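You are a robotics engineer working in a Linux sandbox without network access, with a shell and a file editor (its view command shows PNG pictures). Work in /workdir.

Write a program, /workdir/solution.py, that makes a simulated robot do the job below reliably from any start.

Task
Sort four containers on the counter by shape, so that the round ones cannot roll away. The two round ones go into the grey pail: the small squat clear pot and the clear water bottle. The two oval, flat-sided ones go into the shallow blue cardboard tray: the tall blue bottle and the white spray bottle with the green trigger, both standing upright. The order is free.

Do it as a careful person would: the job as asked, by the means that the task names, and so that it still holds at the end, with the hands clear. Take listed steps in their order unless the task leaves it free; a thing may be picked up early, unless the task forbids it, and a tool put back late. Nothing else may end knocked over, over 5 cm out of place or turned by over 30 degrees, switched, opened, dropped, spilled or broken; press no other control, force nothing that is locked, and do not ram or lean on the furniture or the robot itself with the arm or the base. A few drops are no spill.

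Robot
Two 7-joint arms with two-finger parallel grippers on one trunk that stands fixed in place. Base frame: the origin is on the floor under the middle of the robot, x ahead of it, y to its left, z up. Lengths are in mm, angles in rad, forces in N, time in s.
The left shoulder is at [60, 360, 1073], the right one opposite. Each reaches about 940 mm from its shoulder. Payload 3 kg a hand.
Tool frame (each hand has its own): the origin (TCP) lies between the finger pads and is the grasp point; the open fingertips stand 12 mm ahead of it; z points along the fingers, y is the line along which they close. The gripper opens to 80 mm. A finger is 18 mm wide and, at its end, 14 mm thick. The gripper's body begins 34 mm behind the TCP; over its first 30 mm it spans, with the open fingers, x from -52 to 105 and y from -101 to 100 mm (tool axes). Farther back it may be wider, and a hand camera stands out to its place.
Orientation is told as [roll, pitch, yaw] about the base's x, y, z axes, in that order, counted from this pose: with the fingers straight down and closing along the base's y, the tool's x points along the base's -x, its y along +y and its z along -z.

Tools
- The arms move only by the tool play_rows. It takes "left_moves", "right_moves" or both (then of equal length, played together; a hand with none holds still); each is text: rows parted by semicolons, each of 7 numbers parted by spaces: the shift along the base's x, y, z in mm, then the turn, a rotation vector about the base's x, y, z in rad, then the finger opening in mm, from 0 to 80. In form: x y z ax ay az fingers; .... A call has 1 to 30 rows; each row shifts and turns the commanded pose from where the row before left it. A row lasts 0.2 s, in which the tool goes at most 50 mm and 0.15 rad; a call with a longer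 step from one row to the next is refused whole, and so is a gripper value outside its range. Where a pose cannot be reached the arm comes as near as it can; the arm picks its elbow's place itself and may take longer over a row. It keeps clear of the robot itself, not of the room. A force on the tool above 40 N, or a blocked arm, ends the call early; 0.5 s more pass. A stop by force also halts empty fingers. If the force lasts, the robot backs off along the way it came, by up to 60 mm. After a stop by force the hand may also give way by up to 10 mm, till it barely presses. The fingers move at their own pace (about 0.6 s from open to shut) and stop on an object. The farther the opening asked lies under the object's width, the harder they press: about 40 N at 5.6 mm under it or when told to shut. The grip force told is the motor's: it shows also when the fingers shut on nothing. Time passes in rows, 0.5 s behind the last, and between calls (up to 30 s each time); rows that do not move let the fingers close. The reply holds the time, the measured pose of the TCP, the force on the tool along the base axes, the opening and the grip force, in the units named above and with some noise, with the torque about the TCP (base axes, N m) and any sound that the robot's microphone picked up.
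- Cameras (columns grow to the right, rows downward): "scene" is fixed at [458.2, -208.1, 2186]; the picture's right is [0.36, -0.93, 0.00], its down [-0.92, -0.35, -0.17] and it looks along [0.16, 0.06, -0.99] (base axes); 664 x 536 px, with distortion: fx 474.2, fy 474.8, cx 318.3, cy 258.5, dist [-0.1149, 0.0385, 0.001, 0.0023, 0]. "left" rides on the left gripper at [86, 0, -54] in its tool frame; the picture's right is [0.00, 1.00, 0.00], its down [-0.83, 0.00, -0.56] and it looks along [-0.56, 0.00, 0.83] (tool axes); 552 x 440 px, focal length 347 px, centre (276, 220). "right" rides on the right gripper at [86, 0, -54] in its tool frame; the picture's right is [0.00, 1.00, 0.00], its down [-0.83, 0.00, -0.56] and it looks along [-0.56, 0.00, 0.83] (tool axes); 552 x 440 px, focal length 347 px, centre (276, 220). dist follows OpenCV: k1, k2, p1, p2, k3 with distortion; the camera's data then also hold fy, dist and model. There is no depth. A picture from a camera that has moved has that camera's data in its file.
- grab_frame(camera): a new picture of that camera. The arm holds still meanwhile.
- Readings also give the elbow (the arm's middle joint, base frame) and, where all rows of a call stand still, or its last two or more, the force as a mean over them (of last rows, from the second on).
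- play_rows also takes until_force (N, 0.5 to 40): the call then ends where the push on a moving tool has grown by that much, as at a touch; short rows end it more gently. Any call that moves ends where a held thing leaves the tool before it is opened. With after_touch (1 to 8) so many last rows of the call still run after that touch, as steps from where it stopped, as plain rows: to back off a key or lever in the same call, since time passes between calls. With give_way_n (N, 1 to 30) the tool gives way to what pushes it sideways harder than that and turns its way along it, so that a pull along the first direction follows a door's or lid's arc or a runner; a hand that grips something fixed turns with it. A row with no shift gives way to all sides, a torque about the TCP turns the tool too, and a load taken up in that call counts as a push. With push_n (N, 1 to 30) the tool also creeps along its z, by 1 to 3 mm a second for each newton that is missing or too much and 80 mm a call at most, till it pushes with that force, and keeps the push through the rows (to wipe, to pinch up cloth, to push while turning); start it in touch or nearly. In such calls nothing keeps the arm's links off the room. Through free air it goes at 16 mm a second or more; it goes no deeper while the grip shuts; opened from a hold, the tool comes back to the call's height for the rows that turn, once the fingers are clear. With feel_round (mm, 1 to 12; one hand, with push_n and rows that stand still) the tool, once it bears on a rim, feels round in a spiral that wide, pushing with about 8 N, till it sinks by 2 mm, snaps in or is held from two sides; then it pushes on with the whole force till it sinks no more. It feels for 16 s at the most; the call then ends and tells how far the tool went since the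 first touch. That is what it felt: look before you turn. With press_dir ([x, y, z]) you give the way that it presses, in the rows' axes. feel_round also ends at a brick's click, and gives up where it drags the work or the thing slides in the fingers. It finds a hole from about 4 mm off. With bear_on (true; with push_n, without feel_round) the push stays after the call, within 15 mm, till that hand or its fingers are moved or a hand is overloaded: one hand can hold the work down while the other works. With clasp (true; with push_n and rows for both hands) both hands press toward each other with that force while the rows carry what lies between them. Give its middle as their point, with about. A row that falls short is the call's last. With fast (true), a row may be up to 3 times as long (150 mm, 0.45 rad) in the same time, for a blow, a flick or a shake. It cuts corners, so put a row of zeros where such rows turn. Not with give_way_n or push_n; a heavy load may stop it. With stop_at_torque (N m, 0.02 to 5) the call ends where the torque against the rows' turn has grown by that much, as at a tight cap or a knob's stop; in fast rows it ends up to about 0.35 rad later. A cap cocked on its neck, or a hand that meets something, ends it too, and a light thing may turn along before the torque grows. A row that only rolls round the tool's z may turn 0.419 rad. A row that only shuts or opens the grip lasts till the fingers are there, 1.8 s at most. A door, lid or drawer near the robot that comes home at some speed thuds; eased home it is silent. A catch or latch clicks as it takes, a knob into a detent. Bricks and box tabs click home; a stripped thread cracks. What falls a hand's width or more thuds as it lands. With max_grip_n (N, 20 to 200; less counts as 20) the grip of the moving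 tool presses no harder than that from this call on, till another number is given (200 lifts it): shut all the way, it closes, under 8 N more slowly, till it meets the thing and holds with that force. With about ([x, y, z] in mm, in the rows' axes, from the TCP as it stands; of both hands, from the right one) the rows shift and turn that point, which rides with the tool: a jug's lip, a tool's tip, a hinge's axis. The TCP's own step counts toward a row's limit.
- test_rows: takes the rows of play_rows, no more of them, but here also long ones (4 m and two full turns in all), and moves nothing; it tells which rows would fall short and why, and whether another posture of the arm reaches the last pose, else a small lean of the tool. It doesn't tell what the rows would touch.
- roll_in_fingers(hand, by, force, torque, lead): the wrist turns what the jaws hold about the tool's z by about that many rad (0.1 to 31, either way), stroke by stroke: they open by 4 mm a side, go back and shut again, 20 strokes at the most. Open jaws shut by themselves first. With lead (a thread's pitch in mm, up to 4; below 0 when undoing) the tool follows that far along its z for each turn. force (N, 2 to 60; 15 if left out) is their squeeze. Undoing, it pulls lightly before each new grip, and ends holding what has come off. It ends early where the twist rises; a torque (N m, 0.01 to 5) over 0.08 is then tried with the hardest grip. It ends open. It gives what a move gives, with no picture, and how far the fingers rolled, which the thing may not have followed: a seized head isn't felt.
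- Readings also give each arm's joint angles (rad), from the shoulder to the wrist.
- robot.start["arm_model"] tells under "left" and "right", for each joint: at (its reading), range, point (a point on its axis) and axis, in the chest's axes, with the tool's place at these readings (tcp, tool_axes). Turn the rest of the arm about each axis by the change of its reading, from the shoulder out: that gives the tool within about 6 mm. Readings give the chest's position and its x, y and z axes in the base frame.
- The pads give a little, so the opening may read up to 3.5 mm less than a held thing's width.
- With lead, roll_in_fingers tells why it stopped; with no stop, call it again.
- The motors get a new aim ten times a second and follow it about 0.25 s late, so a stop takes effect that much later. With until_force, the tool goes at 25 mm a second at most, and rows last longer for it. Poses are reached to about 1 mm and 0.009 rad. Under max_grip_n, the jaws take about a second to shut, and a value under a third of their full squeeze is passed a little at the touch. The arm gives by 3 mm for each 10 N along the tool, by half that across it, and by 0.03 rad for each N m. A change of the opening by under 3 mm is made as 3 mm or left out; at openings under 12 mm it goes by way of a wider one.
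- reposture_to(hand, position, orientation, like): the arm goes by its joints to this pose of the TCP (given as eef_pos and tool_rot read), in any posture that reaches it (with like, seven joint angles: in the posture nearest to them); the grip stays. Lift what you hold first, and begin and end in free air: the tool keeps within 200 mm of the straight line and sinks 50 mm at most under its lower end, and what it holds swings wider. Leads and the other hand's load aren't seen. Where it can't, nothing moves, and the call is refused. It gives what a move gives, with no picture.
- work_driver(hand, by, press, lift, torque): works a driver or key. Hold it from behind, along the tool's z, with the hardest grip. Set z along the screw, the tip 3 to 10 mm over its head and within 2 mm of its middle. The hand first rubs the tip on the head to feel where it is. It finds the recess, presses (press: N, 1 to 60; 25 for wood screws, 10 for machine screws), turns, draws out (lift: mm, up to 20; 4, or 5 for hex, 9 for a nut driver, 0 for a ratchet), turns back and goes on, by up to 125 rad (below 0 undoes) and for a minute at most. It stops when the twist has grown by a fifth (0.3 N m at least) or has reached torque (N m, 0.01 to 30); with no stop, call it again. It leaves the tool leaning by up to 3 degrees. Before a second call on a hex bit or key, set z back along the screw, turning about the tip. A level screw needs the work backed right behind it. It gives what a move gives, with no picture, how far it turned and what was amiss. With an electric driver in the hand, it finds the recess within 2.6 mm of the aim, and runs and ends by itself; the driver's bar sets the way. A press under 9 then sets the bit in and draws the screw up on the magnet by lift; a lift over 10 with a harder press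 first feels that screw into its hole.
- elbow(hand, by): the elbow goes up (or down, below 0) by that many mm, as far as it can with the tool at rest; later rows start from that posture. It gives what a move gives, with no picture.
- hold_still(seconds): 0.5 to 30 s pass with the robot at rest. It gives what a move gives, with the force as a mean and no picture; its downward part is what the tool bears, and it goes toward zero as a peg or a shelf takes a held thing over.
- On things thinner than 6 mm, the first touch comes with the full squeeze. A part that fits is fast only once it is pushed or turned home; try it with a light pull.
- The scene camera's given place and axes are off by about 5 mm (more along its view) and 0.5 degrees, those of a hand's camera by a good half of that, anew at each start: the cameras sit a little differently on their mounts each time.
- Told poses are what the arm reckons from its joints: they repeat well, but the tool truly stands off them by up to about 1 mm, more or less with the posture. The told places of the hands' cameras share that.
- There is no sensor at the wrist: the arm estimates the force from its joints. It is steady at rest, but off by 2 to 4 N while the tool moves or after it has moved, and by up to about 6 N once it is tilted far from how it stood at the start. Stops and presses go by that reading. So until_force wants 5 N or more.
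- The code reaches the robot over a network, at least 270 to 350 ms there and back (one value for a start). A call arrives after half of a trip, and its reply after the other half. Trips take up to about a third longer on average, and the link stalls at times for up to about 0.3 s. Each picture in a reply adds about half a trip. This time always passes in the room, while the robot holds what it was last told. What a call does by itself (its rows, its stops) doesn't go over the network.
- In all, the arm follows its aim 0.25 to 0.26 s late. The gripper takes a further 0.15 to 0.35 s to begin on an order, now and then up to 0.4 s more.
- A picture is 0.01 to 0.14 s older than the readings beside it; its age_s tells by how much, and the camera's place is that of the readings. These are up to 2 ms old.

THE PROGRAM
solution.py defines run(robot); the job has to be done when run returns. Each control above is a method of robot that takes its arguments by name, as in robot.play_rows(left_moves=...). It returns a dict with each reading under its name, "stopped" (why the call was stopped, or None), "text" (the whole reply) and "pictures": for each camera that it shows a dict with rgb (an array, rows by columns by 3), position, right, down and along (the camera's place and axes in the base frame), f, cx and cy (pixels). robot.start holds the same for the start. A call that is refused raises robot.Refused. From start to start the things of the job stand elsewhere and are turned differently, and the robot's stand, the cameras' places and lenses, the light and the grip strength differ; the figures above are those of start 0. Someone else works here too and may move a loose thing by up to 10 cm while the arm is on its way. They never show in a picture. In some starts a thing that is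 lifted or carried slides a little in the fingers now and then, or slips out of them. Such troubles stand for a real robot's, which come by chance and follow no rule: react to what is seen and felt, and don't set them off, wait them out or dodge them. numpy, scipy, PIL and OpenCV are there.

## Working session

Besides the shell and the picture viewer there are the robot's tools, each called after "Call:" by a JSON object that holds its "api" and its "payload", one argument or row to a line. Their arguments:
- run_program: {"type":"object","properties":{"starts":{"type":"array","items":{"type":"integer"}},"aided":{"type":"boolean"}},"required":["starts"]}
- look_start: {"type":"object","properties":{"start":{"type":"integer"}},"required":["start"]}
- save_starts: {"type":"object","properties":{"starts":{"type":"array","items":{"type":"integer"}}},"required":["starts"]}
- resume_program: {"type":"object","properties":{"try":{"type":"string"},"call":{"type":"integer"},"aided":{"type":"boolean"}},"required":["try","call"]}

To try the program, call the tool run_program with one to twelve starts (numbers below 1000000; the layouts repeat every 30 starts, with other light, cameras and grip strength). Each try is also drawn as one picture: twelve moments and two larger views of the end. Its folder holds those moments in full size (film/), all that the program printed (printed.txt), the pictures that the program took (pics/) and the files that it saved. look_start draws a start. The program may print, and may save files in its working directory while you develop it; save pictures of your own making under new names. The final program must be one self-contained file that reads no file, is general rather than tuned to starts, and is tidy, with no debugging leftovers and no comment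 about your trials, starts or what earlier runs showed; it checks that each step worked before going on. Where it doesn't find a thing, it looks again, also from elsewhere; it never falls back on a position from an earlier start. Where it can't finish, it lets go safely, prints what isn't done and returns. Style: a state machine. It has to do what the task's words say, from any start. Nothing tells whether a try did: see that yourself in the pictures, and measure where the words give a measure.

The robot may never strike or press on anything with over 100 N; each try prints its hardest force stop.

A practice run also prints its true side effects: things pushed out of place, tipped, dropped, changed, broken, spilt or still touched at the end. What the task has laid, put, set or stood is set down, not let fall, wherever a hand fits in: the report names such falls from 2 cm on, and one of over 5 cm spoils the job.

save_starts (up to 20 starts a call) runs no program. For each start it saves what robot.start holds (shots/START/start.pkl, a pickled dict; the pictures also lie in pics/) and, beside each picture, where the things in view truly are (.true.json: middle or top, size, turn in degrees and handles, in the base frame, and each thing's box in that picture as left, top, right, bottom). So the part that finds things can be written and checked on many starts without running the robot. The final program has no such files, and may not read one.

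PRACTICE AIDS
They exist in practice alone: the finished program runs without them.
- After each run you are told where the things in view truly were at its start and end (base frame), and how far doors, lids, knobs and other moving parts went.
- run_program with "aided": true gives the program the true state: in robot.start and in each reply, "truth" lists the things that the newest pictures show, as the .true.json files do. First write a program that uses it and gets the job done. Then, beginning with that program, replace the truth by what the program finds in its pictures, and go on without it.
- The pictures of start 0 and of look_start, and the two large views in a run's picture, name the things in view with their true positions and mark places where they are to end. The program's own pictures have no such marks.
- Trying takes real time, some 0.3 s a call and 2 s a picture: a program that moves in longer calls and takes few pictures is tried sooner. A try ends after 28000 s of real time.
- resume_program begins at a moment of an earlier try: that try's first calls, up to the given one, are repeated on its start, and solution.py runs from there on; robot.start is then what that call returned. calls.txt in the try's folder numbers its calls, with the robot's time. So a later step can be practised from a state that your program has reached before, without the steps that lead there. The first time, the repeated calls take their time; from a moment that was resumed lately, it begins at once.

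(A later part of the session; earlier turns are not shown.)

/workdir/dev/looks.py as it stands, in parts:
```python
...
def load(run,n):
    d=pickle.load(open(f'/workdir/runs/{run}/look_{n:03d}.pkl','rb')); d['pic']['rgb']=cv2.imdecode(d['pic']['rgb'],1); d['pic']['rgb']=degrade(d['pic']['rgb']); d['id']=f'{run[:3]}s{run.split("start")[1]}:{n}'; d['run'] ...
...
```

Call:
{"api": "run_program", "payload": {
  "starts": [301,306,310,313,316,319]
}}

```text
start 301: the program ran to its end; ended at 226 s after 117 calls; force stops 0; side effects: none; picture: runs/034_start301/film.png
truly, at the start (base frame, mm): spray bottle middle [817.0, -336.0, 1050.0], turned -173.0 degrees; painting set box top [705.0, -550.0, 918.0], turned -169.0 degrees; fabric softener middle [594.0, -245.0, 1046.0], turned -120.0 degrees; touch-up pot middle [613.0, 97.0, 925.0], turned -64.0 degrees; pail grey top [638.0, 346.0, 919.0], turned 134.0 degrees; water bottle middle [759.0, 78.0, 1021.0], turned 96.0 degrees; lid middle [594.0, -245.0, 1163.0], turned -120.0 degrees; lid middle [759.0, 78.0, 1125.0], turned 96.0 degrees; paint pail middle [638.0, 346.0, 998.0], turned 134.0 degrees; cardboard insert middle [705.0, -550.0, 935.0], turned -169.0 degrees; painting set box middle [705.0, -550.0, 949.0], turned -169.0 degrees
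truly, at the end (base frame, mm): spray bottle middle [807.0, -526.0, 1087.0], turned -173.0 degrees; painting set box top [705.0, -550.0, 918.0], turned -169.0 degrees; fabric softener middle [589.0, -567.0, 1083.0], turned -119.0 degrees; touch-up pot middle [658.0, 330.0, 929.0], turned -69.0 degrees; water bottle middle [601.0, 359.0, 1025.0], turned 86.0 degrees; lid middle [588.0, -567.0, 1200.0], turned -119.0 degrees; lid middle [601.0, 359.0, 1129.0], turned 86.0 degrees; paint pail middle [632.0, 347.0, 998.0], turned 135.0 degrees
truly, parts that move: spray bottle trigger turns from 0 (shut) to 20 (open) degrees: -0 at the start, -0 to -0 on the way, -0 at the end; peninsula top drawer slides from 0 (shut) to 400 (open) mm: 0 at the start, 0 to 0 on the way, 0 at the end
Done: the pot and the water bottle are in the pail, the two oval bottles stand in the tray.

start 306: the program ran to its end; ended at 256 s after 117 calls; force stops 0; side effects: none; picture: runs/034_start306/film.png
truly, at the start (base frame, mm): spray bottle middle [788.0, -355.0, 1050.0], turned -94.0 degrees; painting set box top [705.0, -600.0, 918.0], turned -169.0 degrees; fabric softener middle [664.0, -364.0, 1046.0], turned 163.0 degrees; touch-up pot middle [562.0, -91.0, 925.0], turned 103.0 degrees; pail grey top [709.0, 167.0, 919.0], turned -98.0 degrees; water bottle middle [870.0, 37.0, 1021.0], turned -154.0 degrees; lid middle [664.0, -364.0, 1163.0], turned 163.0 degrees; spray bottle trigger middle [791.0, -318.0, 1140.0], turned to -0.0 degrees (shut 0.0, open 20.0); paint pail middle [709.0, 167.0, 998.0], turned -98.0 degrees; lid middle [870.0, 37.0, 1125.0], turned -154.0 degrees
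truly, at the end (base frame, mm): spray bottle middle [587.0, -614.0, 1087.0], turned -102.0 degrees; painting set box top [705.0, -600.0, 918.0], turned -169.0 degrees; fabric softener middle [761.0, -583.0, 1083.0], turned 158.0 degrees; touch-up pot middle [732.0, 148.0, 929.0], turned 99.0 degrees; water bottle middle [684.0, 194.0, 1025.0], turned -147.0 degrees; spray bottle trigger middle [594.0, -578.0, 1177.0], turned to -0.0 degrees (shut 0.0, open 20.0); lid middle [684.0, 194.0, 1129.0], turned -147.0 degrees; lid middle [761.0, -583.0, 1200.0], turned 158.0 degrees
truly, parts that move: spray bottle trigger turns from 0 (shut) to 20 (open) degrees: -0 at the start, -0 to -0 on the way, -0 at the end; dishwasher rinse button slides from 0 (shut) to 3 (open) mm: -0 at the start, -0 to -0 on the way, -0 at the end; dishwasher start button slides from 0 (shut) to 3 (open) mm: -0 at the start, -0 to -0 on the way, -0 at the end; dishwasher cancel button slides from 0 (shut) to 3 (open) mm: -0 at the start, -0 to -0 on the way, -0 at the end; peninsula top drawer slides from 0 (shut) to 400 (open) mm: 0 at the start, 0 to 0 on the way, 0 at the end
Done: the pot and the water bottle are in the pail, the two oval bottles stand in the tray.

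start 310: the program ran to its end; ended at 251 s after 118 calls; force stops 0; side effects: none; picture: runs/034_start310/film.png
truly, at the start (base frame, mm): spray bottle middle [974.0, -208.0, 1050.0], turned 22.0 degrees; painting set box top [705.0, -550.0, 918.0], turned -169.0 degrees; fabric softener middle [603.0, -241.0, 1046.0], turned 131.0 degrees; touch-up pot middle [779.0, 64.0, 925.0], turned 84.0 degrees; pail grey top [641.0, 108.0, 919.0], turned 4.0 degrees; water bottle middle [918.0, 82.0, 1021.0], turned -146.0 degrees; lid middle [603.0, -241.0, 1163.0], turned 131.0 degrees
truly, at the end (base frame, mm): spray bottle middle [567.0, -578.0, 1087.0], turned 22.0 degrees; painting set box top [705.0, -550.0, 918.0], turned -169.0 degrees; fabric softener middle [786.0, -530.0, 1083.0], turned 117.0 degrees; touch-up pot middle [613.0, 120.0, 929.0], turned 105.0 degrees; pail grey top [642.0, 105.0, 919.0], turned 4.0 degrees; water bottle middle [662.0, 79.0, 1025.0], turned -152.0 degrees; spray bottle trigger middle [533.0, -592.0, 1177.0], turned to -0.0 degrees (shut 0.0, open 20.0); lid middle [786.0, -530.0, 1200.0], turned 117.0 degrees
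truly, parts that move: spray bottle trigger turns from 0 (shut) to 20 (open) degrees: -0 at the start, -0 to -0 on the way, -0 at the end; peninsula top drawer slides from 0 (shut) to 400 (open) mm: 0 at the start, 0 to 0 on the way, 0 at the end
Done: the pot and the water bottle are in the pail, the two oval bottles stand in the tray.

start 313: the program ran to its end; ended at 255 s after 124 calls; force stops 0; side effects: none; picture: runs/034_start313/film.png
truly, at the start (base frame, mm): spray bottle middle [888.0, -264.0, 1050.0], turned 96.0 degrees; painting set box top [655.0, -600.0, 918.0], turned -169.0 degrees; fabric softener middle [567.0, -281.0, 1046.0], turned 177.0 degrees; touch-up pot middle [520.0, -75.0, 925.0], turned -56.0 degrees; pail grey top [679.0, 233.0, 919.0], turned 77.0 degrees; water bottle middle [789.0, 13.0, 1021.0], turned 26.0 degrees; lid middle [567.0, -281.0, 1163.0], turned 177.0 degrees
truly, at the end (base frame, mm): spray bottle middle [541.0, -621.0, 1087.0], turned 137.0 degrees; painting set box top [655.0, -600.0, 918.0], turned -169.0 degrees; fabric softener middle [724.0, -579.0, 1083.0], turned 178.0 degrees; touch-up pot middle [706.0, 213.0, 929.0], turned -48.0 degrees; pail grey top [679.0, 233.0, 919.0], turned 78.0 degrees; water bottle middle [652.0, 252.0, 1025.0], turned 13.0 degrees; lid middle [652.0, 252.0, 1129.0], turned 13.0 degrees; lid middle [724.0, -579.0, 1200.0], turned 178.0 degrees
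truly, parts that move: spray bottle trigger turns from 0 (shut) to 20 (open) degrees: -0 at the start, -0 to -0 on the way, -0 at the end; dishwasher rinse button slides from 0 (shut) to 3 (open) mm: -0 at the start, -0 to -0 on the way, -0 at the end; dishwasher start button slides from 0 (shut) to 3 (open) mm: -0 at the start, -0 to -0 on the way, -0 at the end; peninsula top drawer slides from 0 (shut) to 400 (open) mm: 0 at the start, 0 to 0 on the way, 0 at the end
Done: the pot and the water bottle are in the pail, the two oval bottles stand in the tray.

start 316: the program ran to its end; ended at 246 s after 119 calls; force stops 0; side effects: none; picture: runs/034_start316/film.png
truly, at the start (base frame, mm): spray bottle middle [824.0, -354.0, 1050.0], turned -17.0 degrees; painting set box top [705.0, -600.0, 918.0], turned -169.0 degrees; fabric softener middle [618.0, -266.0, 1046.0], turned -112.0 degrees; touch-up pot middle [593.0, -75.0, 925.0], turned 138.0 degrees; pail grey top [696.0, 92.0, 919.0], turned -177.0 degrees; water bottle middle [898.0, 35.0, 1021.0], turned -15.0 degrees; lid middle [618.0, -266.0, 1163.0], turned -112.0 degrees; spray bottle trigger middle [788.0, -344.0, 1140.0], turned to -0.0 degrees (shut 0.0, open 20.0)
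truly, at the end (base frame, mm): spray bottle middle [580.0, -614.0, 1087.0], turned -12.0 degrees; painting set box top [705.0, -600.0, 918.0], turned -169.0 degrees; fabric softener middle [776.0, -579.0, 1083.0], turned -127.0 degrees; touch-up pot middle [718.0, 103.0, 929.0], turned 141.0 degrees; pail grey top [691.0, 90.0, 919.0], turned -177.0 degrees; water bottle middle [661.0, 74.0, 1025.0], turned -19.0 degrees; spray bottle trigger middle [544.0, -607.0, 1177.0], turned to -0.0 degrees (shut 0.0, open 20.0); lid middle [776.0, -578.0, 1200.0], turned -127.0 degrees
truly, parts that move: spray bottle trigger turns from 0 (shut) to 20 (open) degrees: -0 at the start, -0 to -0 on the way, -0 at the end; dishwasher rinse button slides from 0 (shut) to 3 (open) mm: -0 at the start, -0 to -0 on the way, -0 at the end; dishwasher start button slides from 0 (shut) to 3 (open) mm: -0 at the start, -0 to -0 on the way, -0 at the end; peninsula top drawer slides from 0 (shut) to 400 (open) mm: 0 at the start, 0 to 0 on the way, 0 at the end
Done: the pot and the water bottle are in the pail, the two oval bottles stand in the tray.

start 319: the program ran to its end; ended at 269 s after 130 calls; force stops 0; side effects: none; picture: runs/034_start319/film.png
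truly, at the start (base frame, mm): spray bottle middle [627.0, -194.0, 1050.0], turned -167.0 degrees; painting set box top [705.0, -600.0, 918.0], turned -169.0 degrees; fabric softener middle [698.0, -312.0, 1046.0], turned -159.0 degrees; touch-up pot middle [739.0, -35.0, 925.0], turned -85.0 degrees; pail grey top [629.0, 148.0, 919.0], turned 14.0 degrees; water bottle middle [863.0, 6.0, 1021.0], turned -151.0 degrees; lid middle [698.0, -312.0, 1163.0], turned -159.0 degrees; spray bottle trigger middle [663.0, -186.0, 1140.0], turned to -0.0 degrees (shut 0.0, open 20.0)
truly, at the end (base frame, mm): spray bottle middle [806.0, -578.0, 1087.0], turned -177.0 degrees; painting set box top [705.0, -600.0, 918.0], turned -169.0 degrees; fabric softener middle [590.0, -617.0, 1083.0], turned -151.0 degrees; touch-up pot middle [660.0, 135.0, 929.0], turned -90.0 degrees; water bottle middle [601.0, 162.0, 1025.0], turned -145.0 degrees; lid middle [590.0, -617.0, 1200.0], turned -151.0 degrees; lid middle [601.0, 162.0, 1129.0], turned -145.0 degrees
truly, parts that move: spray bottle trigger turns from 0 (shut) to 20 (open) degrees: -0 at the start, -0 to -0 on the way, -0 at the end; peninsula top drawer slides from 0 (shut) to 400 (open) mm: 0 at the start, 0 to 0 on the way, 0 at the end
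Done: the pot and the water bottle are in the pail, the two oval bottles stand in the tray.
```

Call:
{"api": "run_program", "payload": {
  "starts": [20,21,22,23,24,25,26,27,28,29]
}}

```text
start 20: the program ran to its end; ended at 234 s after 118 calls; force stops 0; side effects: none; picture: runs/035_start20/film.png
truly, at the start (base frame, mm): spray bottle middle [833.0, -323.0, 1050.0], turned 41.0 degrees; painting set box top [755.0, -600.0, 918.0], turned -169.0 degrees; fabric softener middle [672.0, -177.0, 1046.0], turned 154.0 degrees; touch-up pot middle [691.0, -8.0, 925.0], turned -20.0 degrees; water bottle middle [790.0, 22.0, 1021.0], turned -62.0 degrees; lid middle [672.0, -177.0, 1163.0], turned 154.0 degrees; lid middle [790.0, 22.0, 1125.0], turned -62.0 degrees; spray bottle trigger middle [805.0, -347.0, 1140.0], turned to -0.0 degrees (shut 0.0, open 20.0); paint pail middle [717.0, 203.0, 998.0], turned 7.0 degrees
truly, at the end (base frame, mm): spray bottle middle [635.0, -622.0, 1087.0], turned 34.0 degrees; painting set box top [755.0, -600.0, 918.0], turned -169.0 degrees; fabric softener middle [852.0, -576.0, 1083.0], turned 148.0 degrees; water bottle middle [685.0, 214.0, 1025.0], turned -67.0 degrees; spray bottle trigger middle [604.0, -643.0, 1177.0], turned to -0.0 degrees (shut 0.0, open 20.0); lid middle [685.0, 214.0, 1129.0], turned -67.0 degrees
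truly, parts that move: spray bottle trigger turns from 0 (shut) to 20 (open) degrees: -0 at the start, -0 to -0 on the way, -0 at the end; peninsula top drawer slides from 0 (shut) to 400 (open) mm: 0 at the start, 0 to 0 on the way, 0 at the end; dishwasher rinse button slides from 0 (shut) to 3 (open) mm: -0 at the start, -0 to -0 on the way, -0 at the end
Done: the pot and the water bottle are in the pail, the two oval bottles stand in the tray.

start 21: the program ran to its end; ended at 237 s after 117 calls; force stops 0; side effects: none; picture: runs/035_start21/film.png
truly, at the start (base frame, mm): spray bottle middle [679.0, -396.0, 1050.0], turned 60.0 degrees; painting set box top [705.0, -650.0, 918.0], turned -169.0 degrees; fabric softener middle [604.0, -255.0, 1046.0], turned -80.0 degrees; touch-up pot middle [754.0, -81.0, 925.0], turned 66.0 degrees; water bottle middle [591.0, -39.0, 1021.0], turned -79.0 degrees; lid middle [604.0, -255.0, 1163.0], turned -80.0 degrees; spray bottle trigger middle [660.0, -428.0, 1140.0], turned to -0.0 degrees (shut 0.0, open 20.0); lid middle [591.0, -39.0, 1125.0], turned -79.0 degrees
truly, at the end (base frame, mm): spray bottle middle [588.0, -669.0, 1087.0], turned 60.0 degrees; painting set box top [705.0, -650.0, 918.0], turned -169.0 degrees; fabric softener middle [806.0, -622.0, 1083.0], turned -86.0 degrees; water bottle middle [633.0, 270.0, 1025.0], turned -83.0 degrees; lid middle [633.0, 270.0, 1129.0], turned -83.0 degrees; spray bottle trigger middle [569.0, -701.0, 1177.0], turned to -0.0 degrees (shut 0.0, open 20.0)
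truly, parts that move: spray bottle trigger turns from 0 (shut) to 20 (open) degrees: -0 at the start, -0 to -0 on the way, -0 at the end; dishwasher rinse button slides from 0 (shut) to 3 (open) mm: -0 at the start, -0 to -0 on the way, -0 at the end; dishwasher start button slides from 0 (shut) to 3 (open) mm: -0 at the start, -0 to -0 on the way, -0 at the end; peninsula top drawer slides from 0 (shut) to 400 (open) mm: 0 at the start, 0 to 0 on the way, 0 at the end
Done: the pot and the water bottle are in the pail, the two oval bottles stand in the tray.

start 22: the program ran to its end; ended at 261 s after 124 calls; force stops 0; side effects: none; picture: runs/035_start22/film.png
truly, at the start (base frame, mm): spray bottle middle [950.0, -222.0, 1050.0], turned -147.0 degrees; painting set box top [705.0, -550.0, 918.0], turned -169.0 degrees; fabric softener middle [588.0, -215.0, 1046.0], turned -143.0 degrees; touch-up pot middle [635.0, 115.0, 925.0], turned -8.0 degrees; pail grey top [657.0, 326.0, 919.0], turned 100.0 degrees; water bottle middle [658.0, -99.0, 1021.0], turned -172.0 degrees; lid middle [588.0, -215.0, 1163.0], turned -143.0 degrees; lid middle [658.0, -99.0, 1125.0], turned -172.0 degrees
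truly, at the end (base frame, mm): spray bottle middle [584.0, -563.0, 1087.0], turned -143.0 degrees; painting set box top [705.0, -550.0, 918.0], turned -169.0 degrees; fabric softener middle [775.0, -528.0, 1083.0], turned -145.0 degrees; water bottle middle [656.0, 346.0, 1045.0], turned -166.0 degrees; spray bottle trigger middle [614.0, -540.0, 1177.0], turned to -0.0 degrees (shut 0.0, open 20.0); lid middle [656.0, 346.0, 1148.0], turned -166.0 degrees; lid middle [775.0, -528.0, 1200.0], turned -145.0 degrees
truly, parts that move: spray bottle trigger turns from 0 (shut) to 20 (open) degrees: -0 at the start, -0 to -0 on the way, -0 at the end; peninsula top drawer slides from 0 (shut) to 400 (open) mm: 0 at the start, 0 to 0 on the way, 0 at the end; wall anchor case lid turns from 0 (shut) to 120 (open) degrees: -0 at the start, -0 to -0 on the way, -0 at the end; dishwasher rinse button slides from 0 (shut) to 3 (open) mm: -0 at the start, -0 to -0 on the way, -0 at the end
Done: the pot and the water bottle are in the pail, the two oval bottles stand in the tray.

start 23: the program ran to its end; ended at 297 s after 144 calls; force stops 0; side effects: none; picture: runs/035_start23/film.png
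truly, at the start (base frame, mm): spray bottle middle [886.0, -365.0, 1050.0], turned -28.0 degrees; painting set box top [755.0, -600.0, 918.0], turned -169.0 degrees; fabric softener middle [628.0, -201.0, 1046.0], turned -76.0 degrees; touch-up pot middle [811.0, 46.0, 925.0], turned -87.0 degrees; pail grey top [656.0, 269.0, 919.0], turned -3.0 degrees; water bottle middle [721.0, 46.0, 1021.0], turned 74.0 degrees; lid middle [628.0, -201.0, 1163.0], turned -76.0 degrees; lid middle [721.0, 46.0, 1125.0], turned 74.0 degrees; spray bottle trigger middle [853.0, -348.0, 1140.0], turned to -0.0 degrees (shut 0.0, open 20.0)
truly, at the end (base frame, mm): spray bottle middle [640.0, -614.0, 1087.0], turned -25.0 degrees; painting set box top [755.0, -600.0, 918.0], turned -169.0 degrees; fabric softener middle [856.0, -572.0, 1083.0], turned -77.0 degrees; touch-up pot middle [676.0, 249.0, 929.0], turned -85.0 degrees; pail grey top [654.0, 270.0, 919.0], turned -2.0 degrees; water bottle middle [623.0, 285.0, 1025.0], turned 87.0 degrees; lid middle [623.0, 285.0, 1129.0], turned 87.0 degrees; spray bottle trigger middle [607.0, -598.0, 1177.0], turned to -0.0 degrees (shut 0.0, open 20.0)
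truly, parts that move: spray bottle trigger turns from 0 (shut) to 20 (open) degrees: -0 at the start, -0 to -0 on the way, -0 at the end; peninsula top drawer slides from 0 (shut) to 400 (open) mm: 0 at the start, 0 to 0 on the way, 0 at the end; dishwasher rinse button slides from 0 (shut) to 3 (open) mm: -0 at the start, -0 to -0 on the way, -0 at the end; dishwasher start button slides from 0 (shut) to 3 (open) mm: -0 at the start, -0 to -0 on the way, -0 at the end
Done: the pot and the water bottle are in the pail, the two oval bottles stand in the tray.

start 24: the program ran to its end; ended at 257 s after 121 calls; force stops 0; side effects: none; picture: runs/035_start24/film.png
truly, at the start (base frame, mm): spray bottle middle [902.0, -210.0, 1050.0], turned -42.0 degrees; painting set box top [655.0, -600.0, 918.0], turned -169.0 degrees; fabric softener middle [535.0, -315.0, 1046.0], turned -166.0 degrees; touch-up pot middle [591.0, 41.0, 925.0], turned 96.0 degrees; pail grey top [630.0, 261.0, 919.0], turned -88.0 degrees; water bottle middle [703.0, 54.0, 1021.0], turned 153.0 degrees; lid middle [535.0, -315.0, 1163.0], turned -166.0 degrees; lid middle [703.0, 54.0, 1125.0], turned 153.0 degrees; paint pail middle [630.0, 261.0, 998.0], turned -88.0 degrees; cardboard insert middle [655.0, -600.0, 935.0], turned -169.0 degrees; painting set box middle [655.0, -600.0, 949.0], turned -169.0 degrees
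truly, at the end (base frame, mm): spray bottle middle [530.0, -615.0, 1087.0], turned -13.0 degrees; painting set box top [655.0, -600.0, 918.0], turned -169.0 degrees; fabric softener middle [729.0, -578.0, 1083.0], turned -162.0 degrees; touch-up pot middle [648.0, 283.0, 929.0], turned 93.0 degrees; water bottle middle [606.0, 234.0, 1025.0], turned 152.0 degrees; spray bottle trigger middle [495.0, -607.0, 1177.0], turned to -0.0 degrees (shut 0.0, open 20.0); lid middle [605.0, 234.0, 1129.0], turned 152.0 degrees; lid middle [729.0, -578.0, 1200.0], turned -162.0 degrees
truly, parts that move: spray bottle trigger turns from 0 (shut) to 20 (open) degrees: -0 at the start, -0 to -0 on the way, -0 at the end; peninsula top drawer slides from 0 (shut) to 400 (open) mm: 0 at the start, 0 to 0 on the way, 0 at the end
Done: the pot and the water bottle are in the pail, the two oval bottles stand in the tray.

start 25: the program ran to its end; ended at 234 s after 116 calls; force stops 0; side effects: none; picture: runs/035_start25/film.png
truly, at the start (base frame, mm): spray bottle middle [914.0, -193.0, 1050.0], turned -95.0 degrees; painting set box top [705.0, -550.0, 918.0], turned -169.0 degrees; fabric softener middle [654.0, -310.0, 1046.0], turned 42.0 degrees; touch-up pot middle [612.0, 5.0, 925.0], turned -64.0 degrees; water bottle middle [590.0, 105.0, 1021.0], turned -78.0 degrees; lid middle [590.0, 105.0, 1125.0], turned -78.0 degrees; lid middle [654.0, -310.0, 1163.0], turned 42.0 degrees; paint pail middle [646.0, 304.0, 998.0], turned -146.0 degrees
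truly, at the end (base frame, mm): spray bottle middle [580.0, -562.0, 1087.0], turned -128.0 degrees; painting set box top [705.0, -550.0, 918.0], turned -169.0 degrees; fabric softener middle [777.0, -531.0, 1083.0], turned 38.0 degrees; water bottle middle [656.0, 270.0, 1025.0], turned -74.0 degrees; spray bottle trigger middle [603.0, -533.0, 1177.0], turned to -0.0 degrees (shut 0.0, open 20.0); lid middle [656.0, 270.0, 1129.0], turned -74.0 degrees; lid middle [777.0, -531.0, 1200.0], turned 38.0 degrees
truly, parts that move: spray bottle trigger turns from 0 (shut) to 20 (open) degrees: -0 at the start, -0 to -0 on the way, -0 at the end; dishwasher rinse button slides from 0 (shut) to 3 (open) mm: -0 at the start, -0 to -0 on the way, -0 at the end; dishwasher start button slides from 0 (shut) to 3 (open) mm: -0 at the start, -0 to -0 on the way, -0 at the end; peninsula top drawer slides from 0 (shut) to 400 (open) mm: 0 at the start, 0 to 0 on the way, 0 at the end; wall anchor case lid turns from 0 (shut) to 120 (open) degrees: -0 at the start, -0 to -0 on the way, -0 at the end
Done: the pot and the water bottle are in the pail, the two oval bottles stand in the tray.

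start 26: the program ran to its end; ended at 235 s after 115 calls; force stops 0; side effects: none; picture: runs/035_start26/film.png
truly, at the start (base frame, mm): spray bottle middle [936.0, -342.0, 1050.0], turned -105.0 degrees; painting set box top [705.0, -650.0, 918.0], turned -169.0 degrees; fabric softener middle [658.0, -414.0, 1046.0], turned 36.0 degrees; touch-up pot middle [614.0, -267.0, 925.0], turned 178.0 degrees; pail grey top [652.0, 226.0, 919.0], turned 7.0 degrees; water bottle middle [593.0, 44.0, 1021.0], turned 44.0 degrees; lid middle [658.0, -414.0, 1163.0], turned 36.0 degrees; lid middle [593.0, 44.0, 1125.0], turned 44.0 degrees
truly, at the end (base frame, mm): spray bottle middle [581.0, -663.0, 1087.0], turned -151.0 degrees; painting set box top [705.0, -650.0, 918.0], turned -169.0 degrees; fabric softener middle [756.0, -637.0, 1083.0], turned 35.0 degrees; touch-up pot middle [621.0, 234.0, 929.0], turned -165.0 degrees; pail grey top [651.0, 230.0, 919.0], turned 8.0 degrees; water bottle middle [684.0, 224.0, 1025.0], turned 47.0 degrees; spray bottle trigger middle [613.0, -645.0, 1177.0], turned to -0.0 degrees (shut 0.0, open 20.0); lid middle [684.0, 224.0, 1129.0], turned 47.0 degrees; lid middle [756.0, -637.0, 1200.0], turned 35.0 degrees
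truly, parts that move: spray bottle trigger turns from 0 (shut) to 20 (open) degrees: -0 at the start, -0 to -0 on the way, -0 at the end; dishwasher rinse button slides from 0 (shut) to 3 (open) mm: -0 at the start, -0 to -0 on the way, -0 at the end; dishwasher start button slides from 0 (shut) to 3 (open) mm: -0 at the start, -0 to -0 on the way, -0 at the end; dishwasher cancel button slides from 0 (shut) to 3 (open) mm: -0 at the start, -0 to -0 on the way, -0 at the end; dishwasher door turns from 0 (shut) to 88 (open) degrees: -0 at the start, -0 to -0 on the way, -0 at the end; peninsula top drawer slides from 0 (shut) to 400 (open) mm: 0 at the start, 0 to 0 on the way, 0 at the end; wall anchor case lid turns from 0 (shut) to 120 (open) degrees: -0 at the start, -0 to -0 on the way, -0 at the end
Done: the pot and the water bottle are in the pail, the two oval bottles stand in the tray.

start 27: the program ran to its end; ended at 289 s after 135 calls; force stops 0; side effects: none; picture: runs/035_start27/film.png
truly, at the start (base frame, mm): spray bottle middle [869.0, -197.0, 1050.0], turned -107.0 degrees; painting set box top [555.0, -550.0, 918.0], turned -169.0 degrees; fabric softener middle [498.0, -325.0, 1046.0], turned 177.0 degrees; touch-up pot middle [594.0, 134.0, 925.0], turned 73.0 degrees; pail grey top [543.0, 280.0, 919.0], turned 90.0 degrees; water bottle middle [646.0, 30.0, 1021.0], turned -80.0 degrees; lid middle [498.0, -325.0, 1163.0], turned 177.0 degrees; lid middle [646.0, 30.0, 1125.0], turned -80.0 degrees; paint pail middle [543.0, 280.0, 998.0], turned 90.0 degrees
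truly, at the end (base frame, mm): spray bottle middle [440.0, -560.0, 1087.0], turned -102.0 degrees; painting set box top [555.0, -550.0, 918.0], turned -169.0 degrees; fabric softener middle [655.0, -525.0, 1083.0], turned -177.0 degrees; touch-up pot middle [547.0, 303.0, 950.0], turned 106.0 degrees; water bottle middle [520.0, 255.0, 1025.0], turned -76.0 degrees; spray bottle trigger middle [448.0, -525.0, 1177.0], turned to -0.0 degrees (shut 0.0, open 20.0); lid middle [520.0, 255.0, 1129.0], turned -76.0 degrees; lid middle [655.0, -525.0, 1200.0], turned -177.0 degrees; paint pail middle [543.0, 280.0, 998.0], turned 90.0 degrees
truly, parts that move: spray bottle trigger turns from 0 (shut) to 20 (open) degrees: -0 at the start, -0 to -0 on the way, -0 at the end; dishwasher rinse button slides from 0 (shut) to 3 (open) mm: -0 at the start, -0 to -0 on the way, -0 at the end; dishwasher start button slides from 0 (shut) to 3 (open) mm: -0 at the start, -0 to -0 on the way, -0 at the end; dishwasher cancel button slides from 0 (shut) to 3 (open) mm: -0 at the start, -0 to -0 on the way, -0 at the end; peninsula top drawer slides from 0 (shut) to 400 (open) mm: 0 at the start, 0 to 0 on the way, 0 at the end; wall anchor case lid turns from 0 (shut) to 120 (open) degrees: -0 at the start, -0 to -0 on the way, -0 at the end
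Done: the pot and the water bottle are in the pail, the two oval bottles stand in the tray.

start 28: the program ran to its end; ended at 306 s after 148 calls; force stops 0; side effects: none; picture: runs/035_start28/film.png
truly, at the start (base frame, mm): spray bottle middle [888.0, -200.0, 1050.0], turned -157.0 degrees; painting set box top [655.0, -600.0, 918.0], turned -169.0 degrees; fabric softener middle [582.0, -321.0, 1046.0], turned 9.0 degrees; touch-up pot middle [597.0, -205.0, 925.0], turned -78.0 degrees; water bottle middle [834.0, 41.0, 1021.0], turned -80.0 degrees; lid middle [582.0, -321.0, 1163.0], turned 9.0 degrees
truly, at the end (base frame, mm): spray bottle middle [535.0, -617.0, 1087.0], turned -163.0 degrees; painting set box top [655.0, -600.0, 918.0], turned -169.0 degrees; fabric softener middle [728.0, -577.0, 1083.0], turned 12.0 degrees; water bottle middle [670.0, 51.0, 1025.0], turned -85.0 degrees; spray bottle trigger middle [570.0, -606.0, 1177.0], turned to -0.0 degrees (shut 0.0, open 20.0); lid middle [728.0, -577.0, 1200.0], turned 12.0 degrees
truly, parts that move: spray bottle trigger turns from 0 (shut) to 20 (open) degrees: -0 at the start, -0 to -0 on the way, -0 at the end; dishwasher rinse button slides from 0 (shut) to 3 (open) mm: -0 at the start, -0 to -0 on the way, -0 at the end; dishwasher start button slides from 0 (shut) to 3 (open) mm: -0 at the start, -0 to -0 on the way, -0 at the end; dishwasher cancel button slides from 0 (shut) to 3 (open) mm: -0 at the start, -0 to -0 on the way, -0 at the end; dishwasher door turns from 0 (shut) to 88 (open) degrees: -0 at the start, -0 to -0 on the way, -0 at the end; peninsula top drawer slides from 0 (shut) to 400 (open) mm: 0 at the start, 0 to 0 on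 the way, 0 at the end
Done: the pot and the water bottle are in the pail, the two oval bottles stand in the tray.

start 29: the program ran to its end; ended at 266 s after 132 calls; force stops 0; side effects: none; picture: runs/035_start29/film.png
truly, at the start (base frame, mm): spray bottle middle [746.0, -398.0, 1050.0], turned 61.0 degrees; painting set box top [705.0, -650.0, 918.0], turned -169.0 degrees; fabric softener middle [633.0, -245.0, 1046.0], turned 62.0 degrees; touch-up pot middle [654.0, -11.0, 925.0], turned -33.0 degrees; water bottle middle [765.0, 23.0, 1021.0], turned -21.0 degrees; lid middle [633.0, -245.0, 1163.0], turned 62.0 degrees; lid middle [765.0, 23.0, 1125.0], turned -21.0 degrees; spray bottle trigger middle [728.0, -430.0, 1140.0], turned to -0.0 degrees (shut 0.0, open 20.0); paint pail middle [637.0, 238.0, 998.0], turned 15.0 degrees
truly, at the end (base frame, mm): spray bottle middle [579.0, -668.0, 1087.0], turned 60.0 degrees; painting set box top [705.0, -650.0, 918.0], turned -169.0 degrees; fabric softener middle [755.0, -635.0, 1083.0], turned 54.0 degrees; water bottle middle [665.0, 241.0, 1045.0], turned -19.0 degrees; lid middle [665.0, 241.0, 1148.0], turned -19.0 degrees; lid middle [755.0, -635.0, 1200.0], turned 54.0 degrees
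truly, parts that move: spray bottle trigger turns from 0 (shut) to 20 (open) degrees: -0 at the start, -0 to -0 on the way, -0 at the end; peninsula top drawer slides from 0 (shut) to 400 (open) mm: 0 at the start, 0 to 0 on the way, 0 at the end; wall anchor case lid turns from 0 (shut) to 120 (open) degrees: -0 at the start, -0 to -0 on the way, -0 at the end
Done: the pot and the water bottle are in the pail, the two oval bottles stand in the tray.
```

```bash
cd /workdir; ls runs/035_start20 runs/035_start20/film; ls runs/035_start20/pics | head -80 | tr '\n' ' '; echo; sed -n 1,6p runs/035_start20/calls.txt | cut -c1-260; cat runs/035_start20/printed.txt
```

```text
runs/035_start20:
calls.txt
film
film.png
pics
printed.txt
solution.py

runs/035_start20/film:
00_0s.png
01_17s.png
02_38s.png
03_61s.png
04_75s.png
05_97s.png
06_111s.png
07_138s.png
08_153s.png
09_180s.png
10_202s.png
11_234s.png
000_left.json 000_left.png 000_right.json 000_right.png 000_scene.json 000_scene.png 004_left.json 004_left.png 005_right.json 005_right.png 007_left.json 007_left.png 011_right.json 011_right.png 016_right.json 016_right.png 018_right.json 018_right.png 021_right.json 021_right.png 024_right.json 024_right.png 027_right.json 027_right.png 029_right.json 029_right.png 032_right.json 032_right.png 034_left.json 034_left.png 035_right.json 035_right.png 043_right.json 043_right.png 046_left.json 046_left.png 047_right.json 047_right.png 050_right.json 050_right.png 052_right.json 052_right.png 055_right.json 055_right.png 058_right.json 058_right.png 061_right.json 061_right.png 063_right.json 063_right.png 066_right.json 066_right.png 068_left.json 068_left.png 069_right.json 069_right.png 077_right.json 077_right.png 080_left.json 080_left.png 081_right.json 081_right.png 084_left.json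 084_left.png 086_left.json 086_left.png 088_left.json 088_left.png 098_left.json 098_left.png 099_right.json 099_right.png 108_left.json 108_left.png 111_left.json 111_left.png 112_right.json 112_right.png 114_left.json 114_left.png 
1 3.0 s play_rows
2 5.1 s play_rows
3 5.4 s grab_frame
4 6.0 s grab_frame
5 8.6 s play_rows
6 8.9 s grab_frame
Done: the pot and the water bottle are in the pail, the two oval bottles stand in the tray.
```

View /workdir/runs/035_start22/film.png

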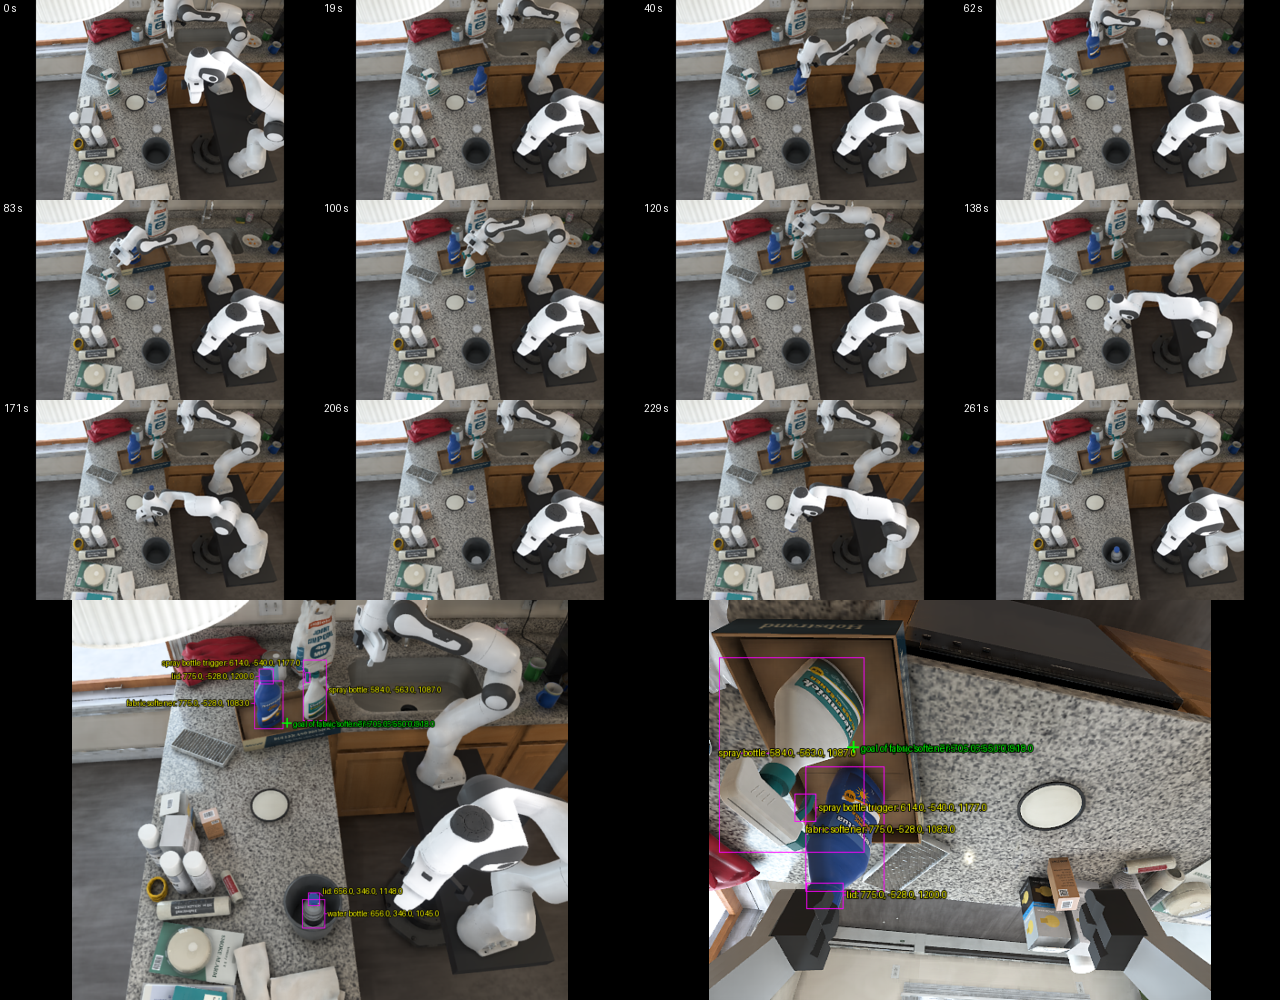

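```bash
cd /workdir; mkdir -p view; cat > dev/pailviews.py <<'E'
import sys,glob,json,cv2,numpy as np,os
run=sys.argv[1]; starts=sys.argv[2:]
rows=[]
for s in starts:
    d=f'runs/{run}_start{s}'
    lefts=sorted(glob.glob(d+'/pics/*_left.png'))
    info=[(p,json.load(open(p[:-3]+'json'))) for p in lefts]
    print(s,[(os.path.basename(p)[:3],[round(v) for v in j['position']]) for p,j in info[-13:]])
E
python3 dev/pailviews.py 035 20 28; cat runs/035_start20/pics/114_left.json; python3 -c "
import cv2;print(cv2.imread('/workdir/runs/035_start20/film/11_234s.png').shape)"
```

```text
20 [('108', [625, 225, 1281]), ('111', [358, 460, 1421]), ('114', [665, 66, 1240]), ('117', [692, 54, 1181]), ('119', [697, 52, 1146]), ('122', [685, 57, 1186]), ('125', [612, 93, 1337]), ('127', [615, 102, 1336]), ('129', [612, 103, 1342]), ('131', [591, 251, 1340]), ('133', [592, 250, 1340]), ('142', [576, 256, 1244]), ('144', [359, 460, 1420])]
28 [('143', [583, 110, 1281]), ('145', [360, 461, 1421]), ('149', [707, 78, 1223]), ('151', [726, 72, 1165]), ('153', [735, 68, 1130]), ('156', [727, 72, 1170]), ('159', [707, 81, 1225]), ('161', [716, 124, 1225]), ('163', [671, 139, 1326]), ('165', [574, 88, 1324]), ('167', [575, 88, 1325]), ('175', [550, 96, 1226]), ('178', [359, 460, 1422])]
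{"position": [664.7, 66.5, 1240.4], "right": [0.3094, 0.9509, 0.002], "down": [0.6088, -0.1997, 0.7679], "along": [0.7305, -0.2364, -0.6407], "f": 346.8, "cx": 276.0, "cy": 220.0, "age_s": 0.049}(400, 640, 3)
```

```bash
cd /workdir; cat > dev/pailviews.py <<'E'
import sys,glob,json,cv2,numpy as np,os
run=sys.argv[1]; starts=sys.argv[2:]
cols=[]
for s in starts:
    d=f'runs/{run}_start{s}'
    info=[(p,json.load(open(p[:-3]+'json'))) for p in sorted(glob.glob(d+'/pics/*_left.png'))]
    homes=[i for i,(p,j) in enumerate(info) if j['position'][2]>1410 and j['position'][0]<380]
    a=cv2.imread(info[homes[-2]-1][0]); b=cv2.imread(info[homes[-1]-1][0]); c=cv2.imread(sorted(glob.glob(d+'/film/*.png'))[-1])
    g=lambda im:np.uint8(255*(im/255.)**0.65)
    a=cv2.resize(g(a),(300,240)); b=cv2.resize(g(b),(300,240)); c=cv2.resize(c[:,70:570],(300,240))
    cv2.putText(a,s,(4,22),0,0.8,(0,255,255),2)
    cols.append(np.vstack([a,b,c]))
rows=[np.hstack(cols[i:i+5]) for i in range(0,len(cols),5)]
for i,r in enumerate(rows): cv2.imwrite(f'view/pail_{run}_{i}.png',r)
E
python3 dev/pailviews.py 035 20 21 22 23 24 25 26 27 28 29
```

```text
(no output)
```

View /workdir/view/pail_035_0.png

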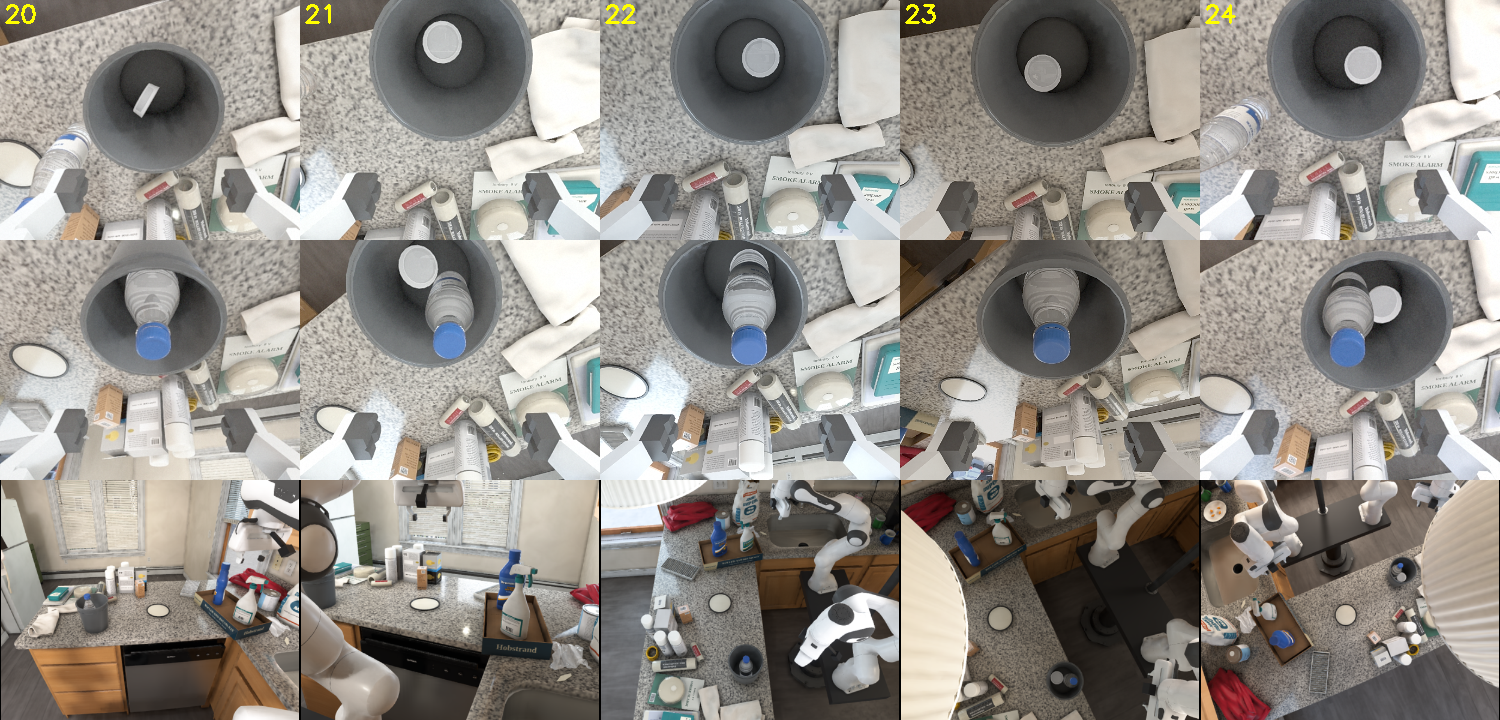

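View /workdir/view/pail_035_1.png

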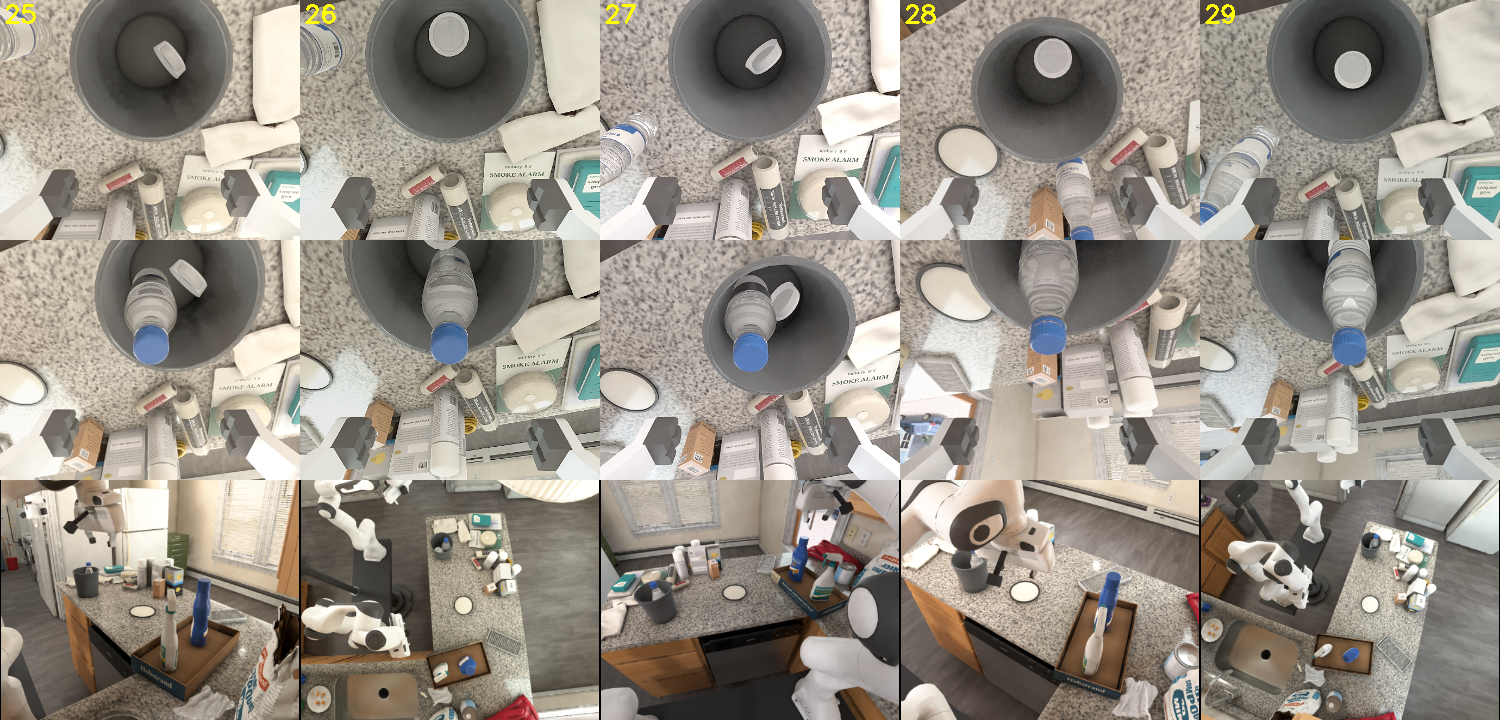

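```bash
cd /workdir; cat > dev/seq.py <<'E'
import sys,glob,json,os
for s in sys.argv[2:]:
    out=[]
    for p in sorted(glob.glob(f'runs/{sys.argv[1]}_start{s}/pics/*.json')):
        b=os.path.basename(p)
        if b.startswith('000'): continue
        x=json.load(open(p))['position']
        if x[2]>1405: out.append('.'); continue
        out.append('%s%s(%d,%d,%d)'%(b[:3].lstrip('0'),b[4].upper(),*x))
    print(s,' '.join(out),'\n')
E
python3 dev/seq.py 035 22 23 24 27 28 29
```

```text
22 . . . . 16R(473,-234,1278) 18R(484,-231,1218) 21R(491,-230,1183) 24R(491,-230,1222) 27R(611,-357,1224) 29R(611,-356,1283) 32R(679,-540,1281) . 35R(679,-539,1281) 43R(662,-543,1314) . . 50R(820,-307,1197) 52R(848,-291,1148) 55R(866,-279,1118) 58R(858,-280,1158) 61R(581,-424,1161) 63R(583,-423,1219) 66R(504,-625,1220) . 69R(504,-626,1220) 77R(461,-658,1234) . . 84L(577,177,1080) 86L(577,176,1021) 89L(577,175,1080) . . 95L(642,103,1079) 97L(644,106,1021) 99L(644,106,985) 108L(617,433,1180) . 117L(611,326,1281) . . 123L(560,-40,1254) 126L(575,-50,1194) 128L(577,-52,1159) 131L(578,-52,1199) 134L(579,192,1198) 136L(579,193,1354) 138L(571,382,1354) 140L(572,382,1354) . 149L(563,388,1277) . . 

23 . . . . . . 24R(486,-223,1216) 26R(513,-219,1163) 29R(529,-216,1132) 32R(529,-216,1172) 35R(649,-405,1172) 37R(648,-405,1232) 40R(761,-581,1233) . 43R(760,-581,1233) 51R(716,-586,1253) . . 58R(775,-294,1256) 60R(792,-305,1199) 63R(803,-312,1167) 66R(797,-312,1206) 69R(636,-365,1208) 71R(635,-365,1268) 74R(551,-571,1267) . 77R(551,-572,1267) 84R(520,-555,1292) . . 91R(620,-1,1239) 93R(628,2,1179) 95R(635,5,1146) 99R(635,5,1185) 101R(583,-147,1184) 103R(544,-248,1185) 106R(544,-249,1192) 112R(529,-257,1239) . . 118L(710,76,1068) 120L(720,72,1009) 122L(722,71,973) 130L(591,286,1168) . 140L(611,273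,1281) . . 146L(528,-118,1239) 148L(547,-137,1179) 150L(553,-141,1146) 153L(547,-135,1186) 156L(540,159,1186) 158L(539,158,1341) 160L(536,336,1341) 162L(536,336,1341) . 170L(523,343,1244) . . 

24 . . . . 16R(433,-313,1292) 18R(438,-313,1232) 21R(441,-314,1197) 24R(441,-314,1237) 27R(521,-392,1237) 29R(521,-392,1297) 32R(635,-580,1297) . 35R(635,-580,1297) 43R(616,-576,1328) . . 50R(758,-194,1256) 52R(787,-199,1199) 55R(799,-200,1167) 59R(782,-203,1207) 62R(509,-399,1207) 64R(509,-398,1268) 67R(431,-593,1267) . 70R(431,-593,1267) 78R(395,-586,1291) . . 85L(495,81,1068) 87L(503,79,1009) 89L(499,82,1068) 92L(605,117,1113) 94L(626,127,1058) 96L(637,133,1025) 105L(688,290,1220) . 115L(588,268,1282) . . 121L(607,88,1267) 123L(621,80,1207) 125L(622,81,1172) 129L(622,81,1211) 131L(571,131,1212) 133L(555,140,1366) 135L(527,264,1366) 138L(527,264,1366) . 146L(525,265,1270) . . 

27 . . . . 16R(413,-322,1304) 18R(411,-322,1244) 21R(411,-322,1210) 24R(411,-323,1250) 27R(451,-341,1250) 29R(451,-343,1310) 32R(568,-531,1308) . 35R(568,-530,1309) 43R(567,-530,1342) . . . . 58R(829,-347,1175) 60R(839,-314,1129) 63R(845,-291,1104) 66R(845,-291,1143) 69R(500,-404,1143) 71R(498,-404,1203) 74R(420,-655,1203) . 77R(420,-655,1203) 85R(407,-716,1211) . . . . 99L(572,50,1079) 101L(571,50,1021) 103L(571,51,1082) 107L(660,217,1092) 109L(660,223,1032) 112L(662,227,996) 121L(579,380,1192) . 130L(504,286,1281) . . 136L(568,63,1266) 138L(567,62,1206) 141L(567,62,1171) 144L(567,62,1212) 146L(480,161,1211) 148L(479,160,1367) 151L(438,286,1367) 153L(439,286,1367) . 161L(438,287,1271) . . 

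28 . . . . 16R(480,-315,1292) 18R(485,-316,1231) 21R(489,-315,1197) 24R(489,-315,1237) 27R(569,-388,1237) 29R(568,-389,1297) 32R(636,-578,1297) . 35R(635,-578,1297) 43R(614,-574,1329) . . 50R(757,-255,1243) 52R(778,-247,1186) 55R(790,-241,1154) 58R(791,-241,1193) 63R(757,-256,1272) . . 70R(758,-253,1243) 72R(779,-246,1186) 75R(790,-239,1154) 78R(791,-239,1194) . . 89R(758,-254,1242) 91R(776,-244,1186) 93R(789,-240,1154) 97R(789,-240,1195) 100R(555,-448,1195) 102R(554,-448,1255) 104R(433,-643,1254) . 108R(433,-644,1254) 115R(399,-655,1280) . . 121L(524,-143,1081) 123L(530,-149,1019) 125L(529,-149,986) 134L(551,144,1180) . 143L(582,109,1281) . . 149L(707,78,1223) 151L(725,71,1165) 153L(735,68,1130) 156L(727,71,1170) 159L(706,80,1225) 161L(715,123,1225) 163L(670,139,1326) 165L(574,87,1324) 167L(574,87,1324) . 175L(549,96,1226) . . 

29 . . . . 16R(517,-252,1277) 18R(529,-252,1218) 21R(533,-251,1183) 24R(535,-252,1224) 30R(517,-253,1308) . . 36R(517,-252,1277) 38R(527,-250,1217) 41R(533,-250,1183) 45R(534,-251,1225) 47R(534,-250,1278) 50R(533,-495,1278) 52R(658,-629,1283) . 56R(657,-629,1283) 64R(629,-625,1315) . . 71R(687,-467,1308) 73R(705,-471,1248) 76R(705,-470,1213) 79R(705,-471,1253) 82R(576,-539,1254) 84R(577,-540,1313) 86R(536,-739,1315) . 90R(536,-739,1315) 97R(536,-740,1345) . . 104L(560,34,1069) 106L(567,28,1007) 108L(571,29,972) 118L(578,261,1168) . 127L(597,247,1281) . . 133L(653,61,1239) 136L(666,57,1180) 138L(672,54,1146) 141L(672,55,1186) 143L(649,155,1187) 146L(634,161,1341) 148L(566,273,1341) 150L(566,274,1341) . 158L(552,280,1264) . . 
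```

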